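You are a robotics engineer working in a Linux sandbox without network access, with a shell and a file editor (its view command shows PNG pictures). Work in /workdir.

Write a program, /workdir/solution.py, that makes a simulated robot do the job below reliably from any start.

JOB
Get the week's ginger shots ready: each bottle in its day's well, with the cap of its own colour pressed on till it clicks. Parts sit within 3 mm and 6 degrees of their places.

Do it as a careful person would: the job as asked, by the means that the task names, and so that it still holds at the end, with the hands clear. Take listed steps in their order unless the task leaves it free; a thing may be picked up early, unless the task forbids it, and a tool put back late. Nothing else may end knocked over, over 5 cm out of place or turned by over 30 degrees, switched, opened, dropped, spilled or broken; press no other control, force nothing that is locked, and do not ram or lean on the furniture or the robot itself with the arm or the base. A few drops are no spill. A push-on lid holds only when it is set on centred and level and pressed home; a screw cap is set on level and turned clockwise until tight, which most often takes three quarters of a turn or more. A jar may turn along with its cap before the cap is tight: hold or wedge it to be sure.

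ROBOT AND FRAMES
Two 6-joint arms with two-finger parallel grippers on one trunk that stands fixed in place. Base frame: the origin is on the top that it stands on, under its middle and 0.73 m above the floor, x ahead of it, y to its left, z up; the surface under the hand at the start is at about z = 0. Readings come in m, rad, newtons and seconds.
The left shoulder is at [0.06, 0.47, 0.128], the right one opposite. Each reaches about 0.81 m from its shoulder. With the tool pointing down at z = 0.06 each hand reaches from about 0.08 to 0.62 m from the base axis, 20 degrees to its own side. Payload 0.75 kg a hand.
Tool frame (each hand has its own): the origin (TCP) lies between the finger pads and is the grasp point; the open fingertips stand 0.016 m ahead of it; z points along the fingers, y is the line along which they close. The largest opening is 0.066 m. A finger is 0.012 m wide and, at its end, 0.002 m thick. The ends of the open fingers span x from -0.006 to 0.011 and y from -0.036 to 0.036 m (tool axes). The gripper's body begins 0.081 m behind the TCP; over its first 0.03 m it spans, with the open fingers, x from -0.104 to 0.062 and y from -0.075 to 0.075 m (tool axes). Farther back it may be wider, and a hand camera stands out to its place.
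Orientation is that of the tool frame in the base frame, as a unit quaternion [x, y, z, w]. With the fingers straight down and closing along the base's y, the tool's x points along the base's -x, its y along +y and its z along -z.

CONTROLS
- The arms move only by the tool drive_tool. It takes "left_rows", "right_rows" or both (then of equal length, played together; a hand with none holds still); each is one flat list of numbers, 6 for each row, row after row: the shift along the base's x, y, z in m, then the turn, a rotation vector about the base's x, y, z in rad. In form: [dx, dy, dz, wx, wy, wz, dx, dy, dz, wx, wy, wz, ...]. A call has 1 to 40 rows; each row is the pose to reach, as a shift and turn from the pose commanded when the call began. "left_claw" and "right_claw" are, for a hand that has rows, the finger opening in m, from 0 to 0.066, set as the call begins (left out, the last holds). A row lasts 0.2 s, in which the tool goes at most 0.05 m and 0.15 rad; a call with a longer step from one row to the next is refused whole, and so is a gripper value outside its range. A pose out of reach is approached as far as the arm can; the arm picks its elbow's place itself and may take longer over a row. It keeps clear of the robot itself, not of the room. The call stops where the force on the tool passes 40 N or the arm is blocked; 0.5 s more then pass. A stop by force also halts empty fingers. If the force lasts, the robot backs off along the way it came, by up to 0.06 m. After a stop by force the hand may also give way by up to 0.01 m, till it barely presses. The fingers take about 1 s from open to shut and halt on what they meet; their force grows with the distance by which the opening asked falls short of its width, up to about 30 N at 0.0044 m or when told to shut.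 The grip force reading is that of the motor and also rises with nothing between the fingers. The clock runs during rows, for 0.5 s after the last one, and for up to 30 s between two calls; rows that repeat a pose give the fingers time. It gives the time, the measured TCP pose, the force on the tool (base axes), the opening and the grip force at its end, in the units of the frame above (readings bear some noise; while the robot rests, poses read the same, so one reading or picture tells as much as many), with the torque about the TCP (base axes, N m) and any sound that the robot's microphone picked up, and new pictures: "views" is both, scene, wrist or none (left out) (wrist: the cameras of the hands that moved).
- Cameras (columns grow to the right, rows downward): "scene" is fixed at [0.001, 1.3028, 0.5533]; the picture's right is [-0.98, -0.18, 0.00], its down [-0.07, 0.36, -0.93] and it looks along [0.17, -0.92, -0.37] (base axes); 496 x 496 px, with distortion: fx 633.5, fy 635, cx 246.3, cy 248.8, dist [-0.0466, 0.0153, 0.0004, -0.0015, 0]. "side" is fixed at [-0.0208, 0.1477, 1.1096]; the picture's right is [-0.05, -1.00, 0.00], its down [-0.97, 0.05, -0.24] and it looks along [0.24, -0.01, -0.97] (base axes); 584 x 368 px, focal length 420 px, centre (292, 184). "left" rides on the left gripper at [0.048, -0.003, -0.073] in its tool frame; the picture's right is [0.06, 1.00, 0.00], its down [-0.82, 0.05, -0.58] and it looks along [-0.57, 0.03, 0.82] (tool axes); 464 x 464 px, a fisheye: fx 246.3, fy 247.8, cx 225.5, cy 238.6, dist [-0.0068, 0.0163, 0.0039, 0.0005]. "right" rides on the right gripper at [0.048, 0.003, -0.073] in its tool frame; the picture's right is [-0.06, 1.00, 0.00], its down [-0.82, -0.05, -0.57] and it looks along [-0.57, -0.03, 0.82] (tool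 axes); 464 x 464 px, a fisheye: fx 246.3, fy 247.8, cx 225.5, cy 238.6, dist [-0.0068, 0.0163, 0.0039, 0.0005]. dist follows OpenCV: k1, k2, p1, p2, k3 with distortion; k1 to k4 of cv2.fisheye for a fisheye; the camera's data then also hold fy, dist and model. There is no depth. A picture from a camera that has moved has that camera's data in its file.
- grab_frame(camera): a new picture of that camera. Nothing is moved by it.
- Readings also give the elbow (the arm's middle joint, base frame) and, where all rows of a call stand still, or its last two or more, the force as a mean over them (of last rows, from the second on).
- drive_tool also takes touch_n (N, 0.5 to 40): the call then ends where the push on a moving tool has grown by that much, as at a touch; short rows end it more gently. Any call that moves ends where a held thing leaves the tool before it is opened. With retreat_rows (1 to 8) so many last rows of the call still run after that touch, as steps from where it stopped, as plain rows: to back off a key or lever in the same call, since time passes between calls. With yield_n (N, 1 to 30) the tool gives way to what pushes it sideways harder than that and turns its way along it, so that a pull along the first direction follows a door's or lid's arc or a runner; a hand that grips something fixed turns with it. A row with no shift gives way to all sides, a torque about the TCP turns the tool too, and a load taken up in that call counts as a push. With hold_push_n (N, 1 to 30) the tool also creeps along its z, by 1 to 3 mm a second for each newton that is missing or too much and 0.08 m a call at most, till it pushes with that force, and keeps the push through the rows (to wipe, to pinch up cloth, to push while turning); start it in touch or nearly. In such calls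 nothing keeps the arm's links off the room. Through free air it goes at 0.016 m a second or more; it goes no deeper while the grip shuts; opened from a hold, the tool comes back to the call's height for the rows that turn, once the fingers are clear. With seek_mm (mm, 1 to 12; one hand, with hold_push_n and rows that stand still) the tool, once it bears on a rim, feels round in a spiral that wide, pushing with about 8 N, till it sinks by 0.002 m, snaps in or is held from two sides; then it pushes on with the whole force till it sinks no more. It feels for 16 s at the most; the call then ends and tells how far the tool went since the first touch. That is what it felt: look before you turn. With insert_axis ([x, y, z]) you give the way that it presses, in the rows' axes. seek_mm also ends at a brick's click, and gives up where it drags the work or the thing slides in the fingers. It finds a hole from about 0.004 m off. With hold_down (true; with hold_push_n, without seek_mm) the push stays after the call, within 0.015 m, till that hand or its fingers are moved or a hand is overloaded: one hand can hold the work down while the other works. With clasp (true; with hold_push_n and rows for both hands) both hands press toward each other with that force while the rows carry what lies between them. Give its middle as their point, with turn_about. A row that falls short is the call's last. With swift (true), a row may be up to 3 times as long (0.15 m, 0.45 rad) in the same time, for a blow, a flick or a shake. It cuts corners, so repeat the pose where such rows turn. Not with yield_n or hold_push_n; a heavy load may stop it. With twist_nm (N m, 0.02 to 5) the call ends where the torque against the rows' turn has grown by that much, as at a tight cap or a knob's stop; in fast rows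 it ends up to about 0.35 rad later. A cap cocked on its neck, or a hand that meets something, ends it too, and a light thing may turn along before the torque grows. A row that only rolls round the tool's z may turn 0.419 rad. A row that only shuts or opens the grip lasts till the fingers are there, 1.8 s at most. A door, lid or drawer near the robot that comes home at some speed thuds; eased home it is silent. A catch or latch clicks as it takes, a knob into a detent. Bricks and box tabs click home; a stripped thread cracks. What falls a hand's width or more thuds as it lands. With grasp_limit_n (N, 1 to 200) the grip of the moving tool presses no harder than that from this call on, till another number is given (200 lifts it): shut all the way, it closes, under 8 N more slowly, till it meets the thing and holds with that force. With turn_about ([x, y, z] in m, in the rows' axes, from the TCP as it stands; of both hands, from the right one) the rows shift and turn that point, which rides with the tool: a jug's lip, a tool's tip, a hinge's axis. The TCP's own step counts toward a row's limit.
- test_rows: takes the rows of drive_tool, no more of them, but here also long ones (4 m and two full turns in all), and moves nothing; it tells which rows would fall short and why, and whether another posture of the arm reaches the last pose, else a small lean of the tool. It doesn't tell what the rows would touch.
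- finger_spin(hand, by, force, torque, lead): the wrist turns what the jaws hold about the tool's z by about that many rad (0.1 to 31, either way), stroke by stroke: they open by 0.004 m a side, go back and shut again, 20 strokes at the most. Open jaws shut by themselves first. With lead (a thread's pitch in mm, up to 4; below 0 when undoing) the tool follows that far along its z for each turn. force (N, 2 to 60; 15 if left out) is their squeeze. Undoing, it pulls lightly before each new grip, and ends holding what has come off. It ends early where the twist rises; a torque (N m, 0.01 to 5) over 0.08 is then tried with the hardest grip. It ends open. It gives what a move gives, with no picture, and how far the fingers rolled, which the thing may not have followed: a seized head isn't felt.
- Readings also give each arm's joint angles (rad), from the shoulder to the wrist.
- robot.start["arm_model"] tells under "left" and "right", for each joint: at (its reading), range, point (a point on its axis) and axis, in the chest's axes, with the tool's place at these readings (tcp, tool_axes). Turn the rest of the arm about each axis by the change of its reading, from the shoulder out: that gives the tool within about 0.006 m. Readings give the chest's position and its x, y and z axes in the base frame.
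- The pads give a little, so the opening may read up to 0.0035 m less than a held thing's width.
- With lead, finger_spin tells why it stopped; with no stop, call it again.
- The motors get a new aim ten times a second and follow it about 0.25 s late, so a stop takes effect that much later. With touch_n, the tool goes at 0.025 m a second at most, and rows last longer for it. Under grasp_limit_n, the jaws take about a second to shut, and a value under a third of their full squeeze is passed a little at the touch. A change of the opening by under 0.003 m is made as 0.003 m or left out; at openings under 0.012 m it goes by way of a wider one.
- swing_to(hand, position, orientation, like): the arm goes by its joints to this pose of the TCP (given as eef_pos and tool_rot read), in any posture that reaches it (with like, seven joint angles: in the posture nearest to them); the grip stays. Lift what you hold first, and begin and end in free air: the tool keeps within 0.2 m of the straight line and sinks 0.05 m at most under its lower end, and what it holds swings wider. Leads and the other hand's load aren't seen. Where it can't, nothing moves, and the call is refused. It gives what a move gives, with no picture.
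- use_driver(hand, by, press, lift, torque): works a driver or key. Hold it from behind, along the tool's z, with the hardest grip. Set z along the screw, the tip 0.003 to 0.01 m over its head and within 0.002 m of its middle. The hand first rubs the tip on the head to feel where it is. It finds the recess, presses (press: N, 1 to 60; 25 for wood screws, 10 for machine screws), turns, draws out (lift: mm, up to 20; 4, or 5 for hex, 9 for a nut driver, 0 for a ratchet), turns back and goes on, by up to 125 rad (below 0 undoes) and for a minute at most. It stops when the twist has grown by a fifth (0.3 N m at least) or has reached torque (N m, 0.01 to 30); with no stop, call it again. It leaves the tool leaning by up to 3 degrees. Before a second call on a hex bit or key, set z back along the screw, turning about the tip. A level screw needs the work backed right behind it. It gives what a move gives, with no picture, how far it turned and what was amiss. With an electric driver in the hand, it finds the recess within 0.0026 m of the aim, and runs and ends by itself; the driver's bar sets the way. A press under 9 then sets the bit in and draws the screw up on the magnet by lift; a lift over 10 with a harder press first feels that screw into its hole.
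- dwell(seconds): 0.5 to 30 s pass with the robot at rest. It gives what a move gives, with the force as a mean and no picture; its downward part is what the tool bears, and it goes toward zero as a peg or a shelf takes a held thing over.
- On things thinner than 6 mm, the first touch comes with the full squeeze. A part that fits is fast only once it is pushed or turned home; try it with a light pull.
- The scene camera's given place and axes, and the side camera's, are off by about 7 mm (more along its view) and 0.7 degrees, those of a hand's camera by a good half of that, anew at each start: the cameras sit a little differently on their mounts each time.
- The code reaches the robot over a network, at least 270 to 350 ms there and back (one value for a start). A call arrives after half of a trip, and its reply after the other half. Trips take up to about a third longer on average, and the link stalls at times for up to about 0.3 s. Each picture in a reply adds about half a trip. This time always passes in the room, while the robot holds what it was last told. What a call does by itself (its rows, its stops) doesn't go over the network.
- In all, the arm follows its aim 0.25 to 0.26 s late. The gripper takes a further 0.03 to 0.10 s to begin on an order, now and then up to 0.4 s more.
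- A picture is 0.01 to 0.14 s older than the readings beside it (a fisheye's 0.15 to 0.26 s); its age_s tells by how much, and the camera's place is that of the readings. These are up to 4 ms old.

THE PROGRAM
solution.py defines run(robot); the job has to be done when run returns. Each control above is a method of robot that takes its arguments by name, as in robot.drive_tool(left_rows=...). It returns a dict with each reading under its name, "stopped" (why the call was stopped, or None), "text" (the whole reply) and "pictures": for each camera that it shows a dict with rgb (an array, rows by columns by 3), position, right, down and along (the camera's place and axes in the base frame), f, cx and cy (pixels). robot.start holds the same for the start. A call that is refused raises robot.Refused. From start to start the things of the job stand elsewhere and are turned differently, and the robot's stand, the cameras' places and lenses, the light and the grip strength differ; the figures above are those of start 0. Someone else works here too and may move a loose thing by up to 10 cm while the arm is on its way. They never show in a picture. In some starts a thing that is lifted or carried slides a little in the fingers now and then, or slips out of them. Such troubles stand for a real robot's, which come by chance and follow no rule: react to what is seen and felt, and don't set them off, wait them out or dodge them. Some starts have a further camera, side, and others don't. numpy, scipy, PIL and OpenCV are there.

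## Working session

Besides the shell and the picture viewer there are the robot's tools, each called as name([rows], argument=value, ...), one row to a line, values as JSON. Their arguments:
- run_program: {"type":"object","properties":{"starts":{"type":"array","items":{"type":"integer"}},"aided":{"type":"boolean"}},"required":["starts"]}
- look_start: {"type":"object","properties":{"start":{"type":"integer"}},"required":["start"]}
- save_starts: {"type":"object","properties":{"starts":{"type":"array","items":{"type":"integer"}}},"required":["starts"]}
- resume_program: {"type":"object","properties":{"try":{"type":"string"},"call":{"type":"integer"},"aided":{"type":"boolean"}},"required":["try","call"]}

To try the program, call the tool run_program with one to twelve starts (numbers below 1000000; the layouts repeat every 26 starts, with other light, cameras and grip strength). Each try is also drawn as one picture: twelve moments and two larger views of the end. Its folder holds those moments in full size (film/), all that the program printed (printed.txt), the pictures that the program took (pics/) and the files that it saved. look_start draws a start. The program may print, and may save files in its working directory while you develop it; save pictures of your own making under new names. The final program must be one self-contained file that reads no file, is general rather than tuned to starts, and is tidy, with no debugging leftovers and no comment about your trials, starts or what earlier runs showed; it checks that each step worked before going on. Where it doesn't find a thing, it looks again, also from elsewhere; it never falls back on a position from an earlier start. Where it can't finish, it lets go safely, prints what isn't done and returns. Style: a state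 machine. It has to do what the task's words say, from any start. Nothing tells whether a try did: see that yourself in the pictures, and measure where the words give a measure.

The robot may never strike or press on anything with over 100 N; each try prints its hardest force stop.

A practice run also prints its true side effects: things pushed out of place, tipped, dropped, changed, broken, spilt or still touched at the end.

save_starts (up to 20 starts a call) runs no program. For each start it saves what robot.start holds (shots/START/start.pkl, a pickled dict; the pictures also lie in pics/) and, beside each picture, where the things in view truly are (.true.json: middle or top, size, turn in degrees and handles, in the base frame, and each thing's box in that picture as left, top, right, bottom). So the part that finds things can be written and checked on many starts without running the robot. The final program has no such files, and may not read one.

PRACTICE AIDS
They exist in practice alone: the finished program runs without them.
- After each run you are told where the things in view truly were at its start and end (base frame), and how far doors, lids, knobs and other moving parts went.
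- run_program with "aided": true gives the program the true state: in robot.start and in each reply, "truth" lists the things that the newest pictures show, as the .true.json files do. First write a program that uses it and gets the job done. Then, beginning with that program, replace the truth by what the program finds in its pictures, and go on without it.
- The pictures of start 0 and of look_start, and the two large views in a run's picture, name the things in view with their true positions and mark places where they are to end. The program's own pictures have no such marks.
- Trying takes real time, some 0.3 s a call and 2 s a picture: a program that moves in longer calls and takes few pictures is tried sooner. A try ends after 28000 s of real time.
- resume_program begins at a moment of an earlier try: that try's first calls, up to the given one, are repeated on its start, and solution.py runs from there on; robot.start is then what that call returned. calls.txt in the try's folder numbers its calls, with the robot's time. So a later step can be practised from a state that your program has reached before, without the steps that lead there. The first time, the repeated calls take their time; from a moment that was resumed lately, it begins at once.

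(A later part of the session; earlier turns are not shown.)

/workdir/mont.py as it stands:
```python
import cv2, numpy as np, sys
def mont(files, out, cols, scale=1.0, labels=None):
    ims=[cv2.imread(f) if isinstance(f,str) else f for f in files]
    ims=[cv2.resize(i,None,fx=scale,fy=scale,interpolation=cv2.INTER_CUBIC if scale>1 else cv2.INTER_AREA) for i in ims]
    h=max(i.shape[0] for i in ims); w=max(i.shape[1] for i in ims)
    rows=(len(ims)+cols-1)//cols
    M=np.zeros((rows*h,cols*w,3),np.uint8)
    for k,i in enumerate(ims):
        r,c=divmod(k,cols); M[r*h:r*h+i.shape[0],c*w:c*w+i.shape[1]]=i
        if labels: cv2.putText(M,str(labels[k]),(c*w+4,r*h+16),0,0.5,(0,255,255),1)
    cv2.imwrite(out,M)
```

View /workdir/runs/033_start208/film.png

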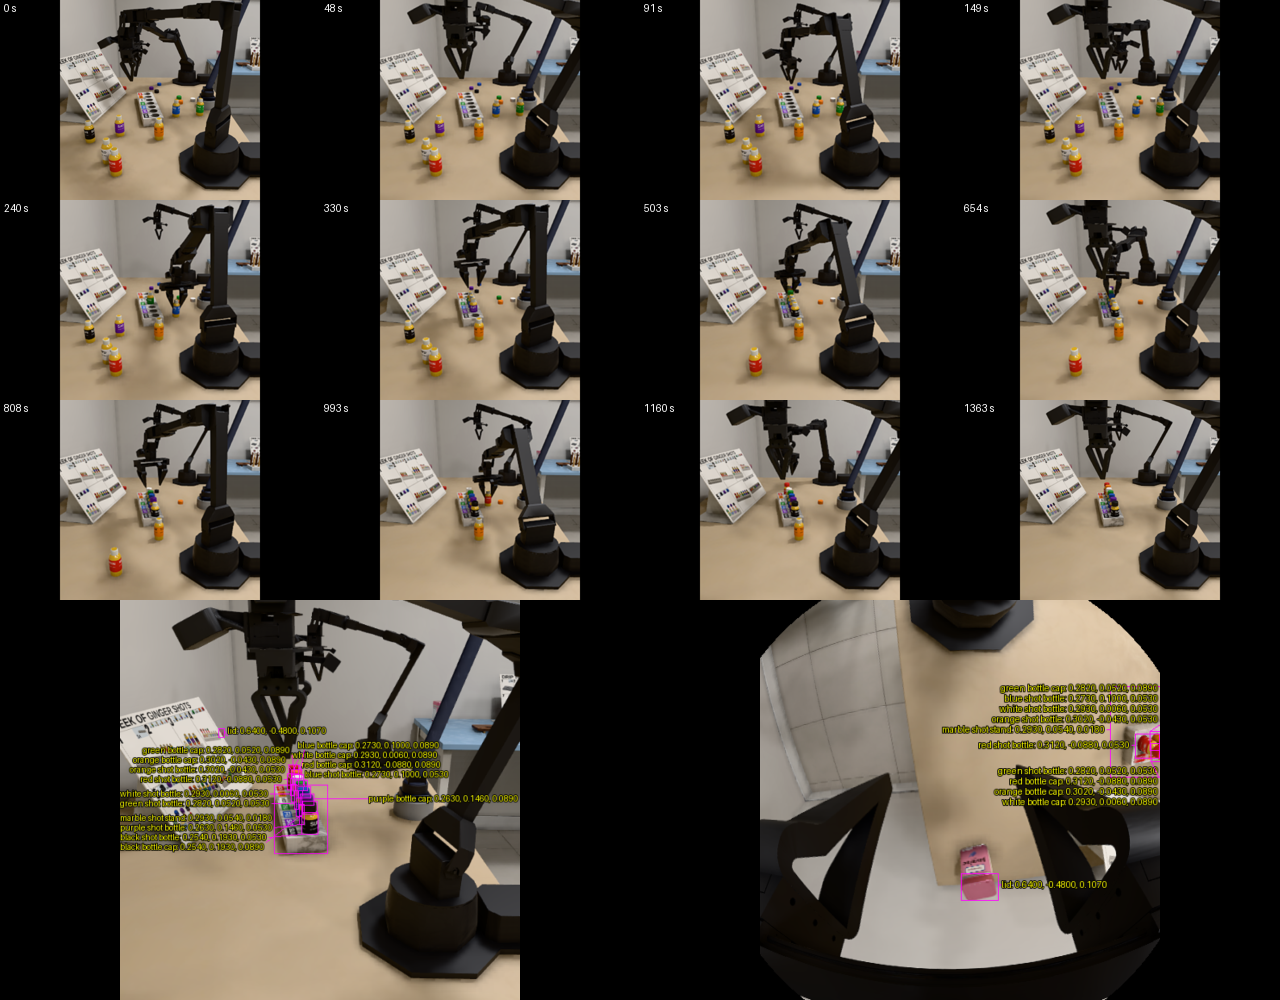

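```bash
cd /workdir && cmp solution.py core.py && cmp solution.py runs/034_start217/solution.py && echo same; cat runs/03[34]*/printed.txt | wc -c; ls runs/034_start215/pics | tail -3; cat runs/034_start215/pics/$(ls runs/034_start215/pics | grep json | tail -1) | tr -d ' \n' | cut -c1-400; echo; python - <<'EOF'
import glob,cv2,json,numpy as np
from mont import mont
ims=[];lab=[]
for d in ('033_start208','034_start213','034_start216'):
    ims.append(cv2.imread(sorted(glob.glob(f'runs/{d}/pics/*.png'),key=lambda f:int(f.split('/')[-1].split('_')[0]))[-1])[:340]); lab.append(d[-3:])
cv2.imwrite('v/a.png',np.hstack(ims))
EOF
```

```text
same
0
990_right.png
995_right.json
995_right.png
{"position":[0.2769,-0.2096,0.2027],"right":[-0.9856,0.1634,-0.0454],"down":[0.1327,0.91,0.3928],"along":[0.1054,0.3811,-0.9185],"f":246.3,"cx":225.5,"cy":238.6,"fy":247.8,"dist":[-0.0068,0.0163,0.0039,0.0005],"model":"fisheye","age_s":0.252}
```

View /workdir/v/a.png

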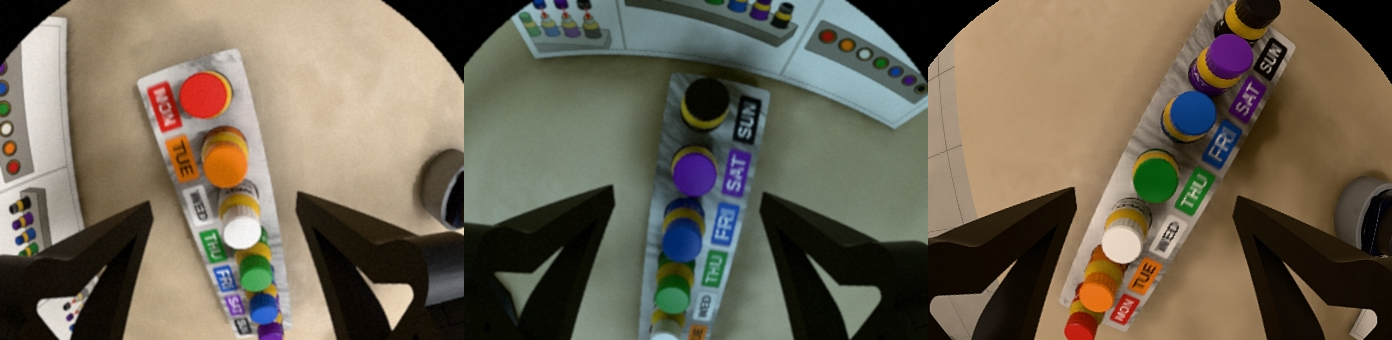

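```bash
cd /workdir && cmp core.py solution.py && echo same && python3 -m py_compile solution.py && echo compiles && wc -l solution.py && grep -nE "open\(|pickle|truth|np\.load|imwrite|\.save\(" solution.py; ls runs | tail -5; ls runs/034* | head -30
```

```text
same
compiles
2088 solution.py
034_start213
034_start214
034_start215
034_start216
034_start217
runs/034_start212:
calls.txt
film
film.png
pics
printed.txt
solution.py

runs/034_start213:
calls.txt
film
film.png
pics
printed.txt
solution.py

runs/034_start214:
calls.txt
film
film.png
pics
printed.txt
solution.py

runs/034_start215:
calls.txt
film
film.png
pics
printed.txt
```

```bash
cd /workdir && for d in runs/033_* runs/034_*; do echo "$d calls=$(wc -l < $d/calls.txt) pics=$(ls $d/pics/*.png 2>/dev/null | wc -l) printed=$(wc -c < $d/printed.txt) same=$(cmp -s $d/solution.py solution.py && echo y || echo n) last: $(tail -1 $d/calls.txt | cut -c1-100)"; done; echo; head -30 runs/034_start213/calls.txt | cut -c1-220
```

```text
runs/033_start206 calls=1152 pics=169 printed=0 same=y last: 1152 1395.3 s drive_tool
runs/033_start207 calls=952 pics=145 printed=0 same=y last: 952 1200.3 s drive_tool
runs/033_start208 calls=1071 pics=157 printed=0 same=y last: 1071 1362.7 s drive_tool
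runs/033_start209 calls=1103 pics=165 printed=0 same=y last: 1103 1433.0 s drive_tool
runs/033_start210 calls=1057 pics=146 printed=0 same=y last: 1057 1230.1 s drive_tool
runs/033_start211 calls=1266 pics=177 printed=0 same=y last: 1266 1495.1 s drive_tool
runs/034_start212 calls=1158 pics=166 printed=0 same=y last: 1158 1404.2 s drive_tool
runs/034_start213 calls=1073 pics=153 printed=0 same=y last: 1073 1393.9 s drive_tool
runs/034_start214 calls=1165 pics=150 printed=0 same=y last: 1165 1460.1 s drive_tool
runs/034_start215 calls=954 pics=141 printed=0 same=y last: 954 1170.5 s drive_tool
runs/034_start216 calls=1008 pics=146 printed=0 same=y last: 1008 1266.2 s drive_tool
runs/034_start217 calls=1126 pics=155 printed=0 same=y last: 1126 1315.2 s drive_tool

1 0.3 s test_rows
2 3.8 s drive_tool
3 4.2 s test_rows
4 6.8 s drive_tool
5 7.2 s test_rows
6 10.9 s drive_tool
7 12.0 s drive_tool
8 12.6 s test_rows
9 14.8 s drive_tool
10 15.9 s drive_tool
11 16.5 s test_rows
12 19.2 s drive_tool
13 20.3 s drive_tool
14 20.9 s test_rows
15 23.0 s drive_tool
16 24.1 s drive_tool
17 24.7 s test_rows
18 26.9 s drive_tool
19 28.0 s drive_tool
20 28.6 s test_rows
21 30.6 s drive_tool
22 31.8 s drive_tool
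23 32.4 s test_rows
24 34.5 s drive_tool
25 35.7 s drive_tool
26 36.3 s test_rows
27 38.2 s drive_tool
28 38.6 s test_rows
29 42.4 s drive_tool
30 43.5 s drive_tool
```

```bash
cd /workdir && sed -n 1,40p solution.py; grep -nE "^(def|class) |^    def " solution.py | sed -n 1,200p
```

```text
"""Ginger shots: stand each bottle in its day's well, then press its own cap on.

The hand cameras calibrate both arms on the fingertips and on the stand, find the
parts, and guide every pick and every placing.  A state machine runs the job.
"""
import functools
import itertools
import re
from dataclasses import dataclass
from enum import Enum, auto

import cv2
import numpy as np
from scipy import ndimage
from scipy.optimize import linear_sum_assignment
from scipy.spatial.distance import cdist
from scipy.spatial.transform import Rotation

HANDS = ("left", "right")
COLOURS = ("red", "orange", "white", "green", "blue", "purple", "black")
DAYS = ("MON", "TUE", "WED", "THU", "FRI", "SAT", "SUN")
UP, QUARTER = np.array([0.0, 0.0, 1.0]), np.pi / 2

# The parts (m).  The stand's x runs from MON to SUN.
STAND_HALF = (0.175, 0.043)
STAND_TOP = 0.036
WELL_PITCH, WELL_Y, WELL_RADIUS, WELL_FLOOR = 0.048, 0.011, 0.0185, 0.012
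TAG_Y, TAG_HALF = -0.027, (0.0204, 0.0098)
BOTTLE_HEIGHT, BOTTLE_RADIUS, NECK_RADIUS = 0.081, 0.0165, 0.0094
CAP_HEIGHT, CAP_RADIUS, CAP_SEAT = 0.018, 0.0135, 0.080

# The gripper (m, tool axes).
OPEN = 0.066
FINGERTIP = np.array([0.0034, 0.0, 0.0162])
CAMERA = np.array([0.048, 0.0, -0.073])


# ---------------------------------------------------------------- geometry

def turn(vector):
40:def turn(vector):
44:def turn_of(matrix):
48:def about_z(angle):
53:def about_y(angle):
58:def wrap(angle):
62:def norm(vectors):
66:def unit(vectors):
70:def at_height(point, z):
74:def circle(count):
79:def hand_axes(heading, lean=0.0):
85:class Pose:
89:    def __matmul__(self, other):
92:    def __call__(self, points):
95:    def inverse(self):
98:    def nudged(self, step):
102:    def shifted(self, shift):
105:    def step_to(self, other):
109:def heading_of(pose):
113:def jacobian(function, size, step=1e-5):
120:class Kinematics:
124:    def __init__(self, model, chest):
139:    def chain(self, q):
148:    def wrist(self, pose):
151:    def bearing(self, point):
154:    def angles(self, pose):
167:    def slack(self, pose):
176:class View:
179:    def __init__(self, picture, pose):
189:    def stretch(self, angle):
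193:    def project(self, points, pose=None):
201:def stated_pose(picture):
206:def sample(image, pixels):
214:def smooth(image, sigma=0.7):
218:def picture_normals(view, points, tangents, outward, pose=None):
227:def find_edges(image, pixels, normals, reach, least):
248:def fit_edges(locate, search, start, prior, reaches, noise=0.5):
266:def spread(*sigmas):
272:def finger_edges(opening):
284:def hand_mask(view, mount, opening):
302:def well_centre(day, z):
306:def stand_edges():
327:def stand_grid(cell, margin=0):
332:def stand_template(cell):
346:def contrast_features(rgb):
352:def hidden_by(eye, points, cylinders):
364:def match_stand(view, guess, distance, angles, cylinders=(), cell=0.003):
372:    def sums(image, kernel):
393:def fit_stand(view, stand, prior, start, filled, cylinders, reaches):
402:    def search(x, reach):
412:class Calibration:
419:    def __init__(self, arms):
425:    def joints(hand):
429:    def mount(hand):
432:    def stand(self, x=None):
436:    def reset_stand(self, pose):
441:    def true_pose(self, hand, read, x=None):
448:    def read_pose(self, hand, true):
452:    def camera(self, shot, x=None):
456:    def view(self, shot):
462:    def absorb(self, J, prior, step, posterior):
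467:    def learn_from_fingers(self, shot):
492:    def learn_from_stand(self, shot, view, filled=(), cylinders=(), match=None):
516:class Shot:
519:    def __init__(self, hand, readings):
526:def tool_reading(readings, hand):
532:def side_of(hand):
536:def other(hand):
540:def stance(tip, heading, lean=0.0):
546:def attitude(R):
552:def line(arm, start, end, stride=0.035):
563:class Rig:
569:    def __init__(self, robot):
578:    def reading(self, hand):
581:    def pose(self, hand):
584:    def opening(self, hand):
587:    def push(self, hand):
590:    def reach(self, hand, pose):
593:    def play(self, hand):
598:    def drive(self, hand, aims, claw=None, pressing=False, **options):
623:    def falls_short(self, hand, rows):
630:    def go(self, hand, *poses, stride=0.035, **options):
638:    def step(self, hand, step, stride=0.02, **options):
648:    def lack(self, hand, pose):
651:    def close_in(self, hand, pose, **options):
655:    def centre(self, hand, point, target, within):
668:    def strain(self, hand):
672:    def ease(self, hand, strain):
679:    def grip(self, hand, opening):
682:    def shoot(self, hand):
693:def ramp(values, zero, one):
697:def tints(rgb):
701:def table_colour(views):
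712:def balance(view, table):
719:def paints(rgb):
727:    def hues(low, high, blur):
742:class Find:
750:def upright(foot, radius, bottom, top):
755:def stand_blocks(stand, margin=0.004):
761:def blanked(view, mask, solids):
771:def pick_out(view, mask, points):
778:def probe(view, mask, feet, offsets, ahead=None):
789:def arc(radius, z, *degrees):
793:def slant(view, feet):
798:def closeness(view, feet):
809:def bottle_evidence(view, mask, feet):
819:def cap_evidence(view, mask, feet):
831:def find_feet(views, masks, feet, evidence, least):
847:def worth_probing(views, masks, feet, z, wanted):
857:def find_bottles(views, feet, solids):
875:def back(radius, *lengths):
881:def lying_evidence(view, mask, places, ahead):
892:def find_lying_bottles(views, feet, solids):
916:def bottle_solid(foot):
920:def find_caps(views, feet, solids):
925:def name_them(found, colours, least):
933:def floor_grid(low, high, cell):
944:def ring(eye, z, radius, out, up, least=-1.0, most=1.0):
952:def flanks(eye, heights, radius):
961:def shoulder_outline(eye):
973:def mouth_outline(eye):
978:def bottle_outline(eye):
983:def cap_outline(eye):
991:class Kind:
1000:    def top(self, tilt):
1003:    def resting(self, tilt):
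1008:    def grip(self, place, heading, lean, tilt):
1014:    def solid(self, pose):
1022:def yellowness(rgb):
1026:def paint_shows(view, kind, day, foot):
1033:def cap_likeness(view, pose):
1042:def inverted(view, pose):
1051:def fit_part(view, outline, day, guess, spreads):
1067:    def pose(x):
1071:    def in_picture(x, edges):
1075:    def contrast(x, image):
1080:    def refine(x, image, reaches):
1110:def hand_bulk(opening):
1122:def placed(pose, spheres):
1126:def link_bulk(arm, pose):
1135:def rods(spheres):
1142:def robot_solids(arms, poses, looking):
1164:def parked(hand):
1168:def cylinder_gap(points, cylinders):
1175:def sphere_gap(points, spheres):
1179:def shortfall(value, wanted, scale):
1184:class Leg:
1199:class Room:
1202:    def __init__(self, rig):
1214:    def stand(self):
1217:    def seat(self, kind, day):
1221:    def put(self, part, place, heading=0.0, tilt=0):
1227:    def forget(self, part):
1231:    def pose_of(self, part):
1235:    def bottles(self):
1240:    def in_the_way(self):
1243:    def off_stand(self, points, margin):
1246:    def map_table(self, views):
1265:    def read_map(values, points):
1269:    def gap(self, points, without=()):
1288:    def risks(self, hand, poses, bulk, without=()):
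1306:    def site_risks(self, hand, part, foot, opening):
1316:    def viewpoint(self, hand, target, heading, height=HOVER):
1330:    def free_spots(self, part, hands, count, reach=0.51, elbow_room=0.085):
1343:    def plan(self, part, may_relay):
1369:    def plan_righting(self, part):
1399:    def easiest(self, parts):
1412:    def route(self, hand, goal, bulk):
1431:def release_opening(kind):
1437:class Eyes:
1440:    def __init__(self, rig, room):
1444:    def masked(self, shot):
1449:    def coloured(self, view, hand):
1454:    def views(self, shots):
1461:    def find_stand(self, shots):
1475:    def learn(self, shot, view, distance=0.0):
1486:    def look(self, hand, hiding=()):
1496:    def spot(self, views, wanted, centre=None):
1519:    def recognise(self, finds, kind, wanted):
1529:    def measure(self, view, part, rest, tilt):
1537:    def see_how_cap_rests(self, views, part):
1554:    def mouth(self, view, day):
1560:    def in_place(self, view, kind, day):
1575:class State(Enum):
1600:class Job:
1603:    def __init__(self, robot):
1623:    def run(self, state=State.SURVEY):
1643:    def hand(self):
1647:    def kind(self):
1651:    def day(self):
1654:    def days_done(self, kind):
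1657:    def to_do(self):
1660:    def holding(self):
1663:    def held(self):
1667:    def foot(self):
1670:    def goal(self):
1674:    def bulk(self, hand):
1683:    def travel(self, hand, goal, **options):
1686:    def rise(self, hand, height):
1693:    def park(self, hand):
1698:    def come_down(self, pose, point, *heights):
```

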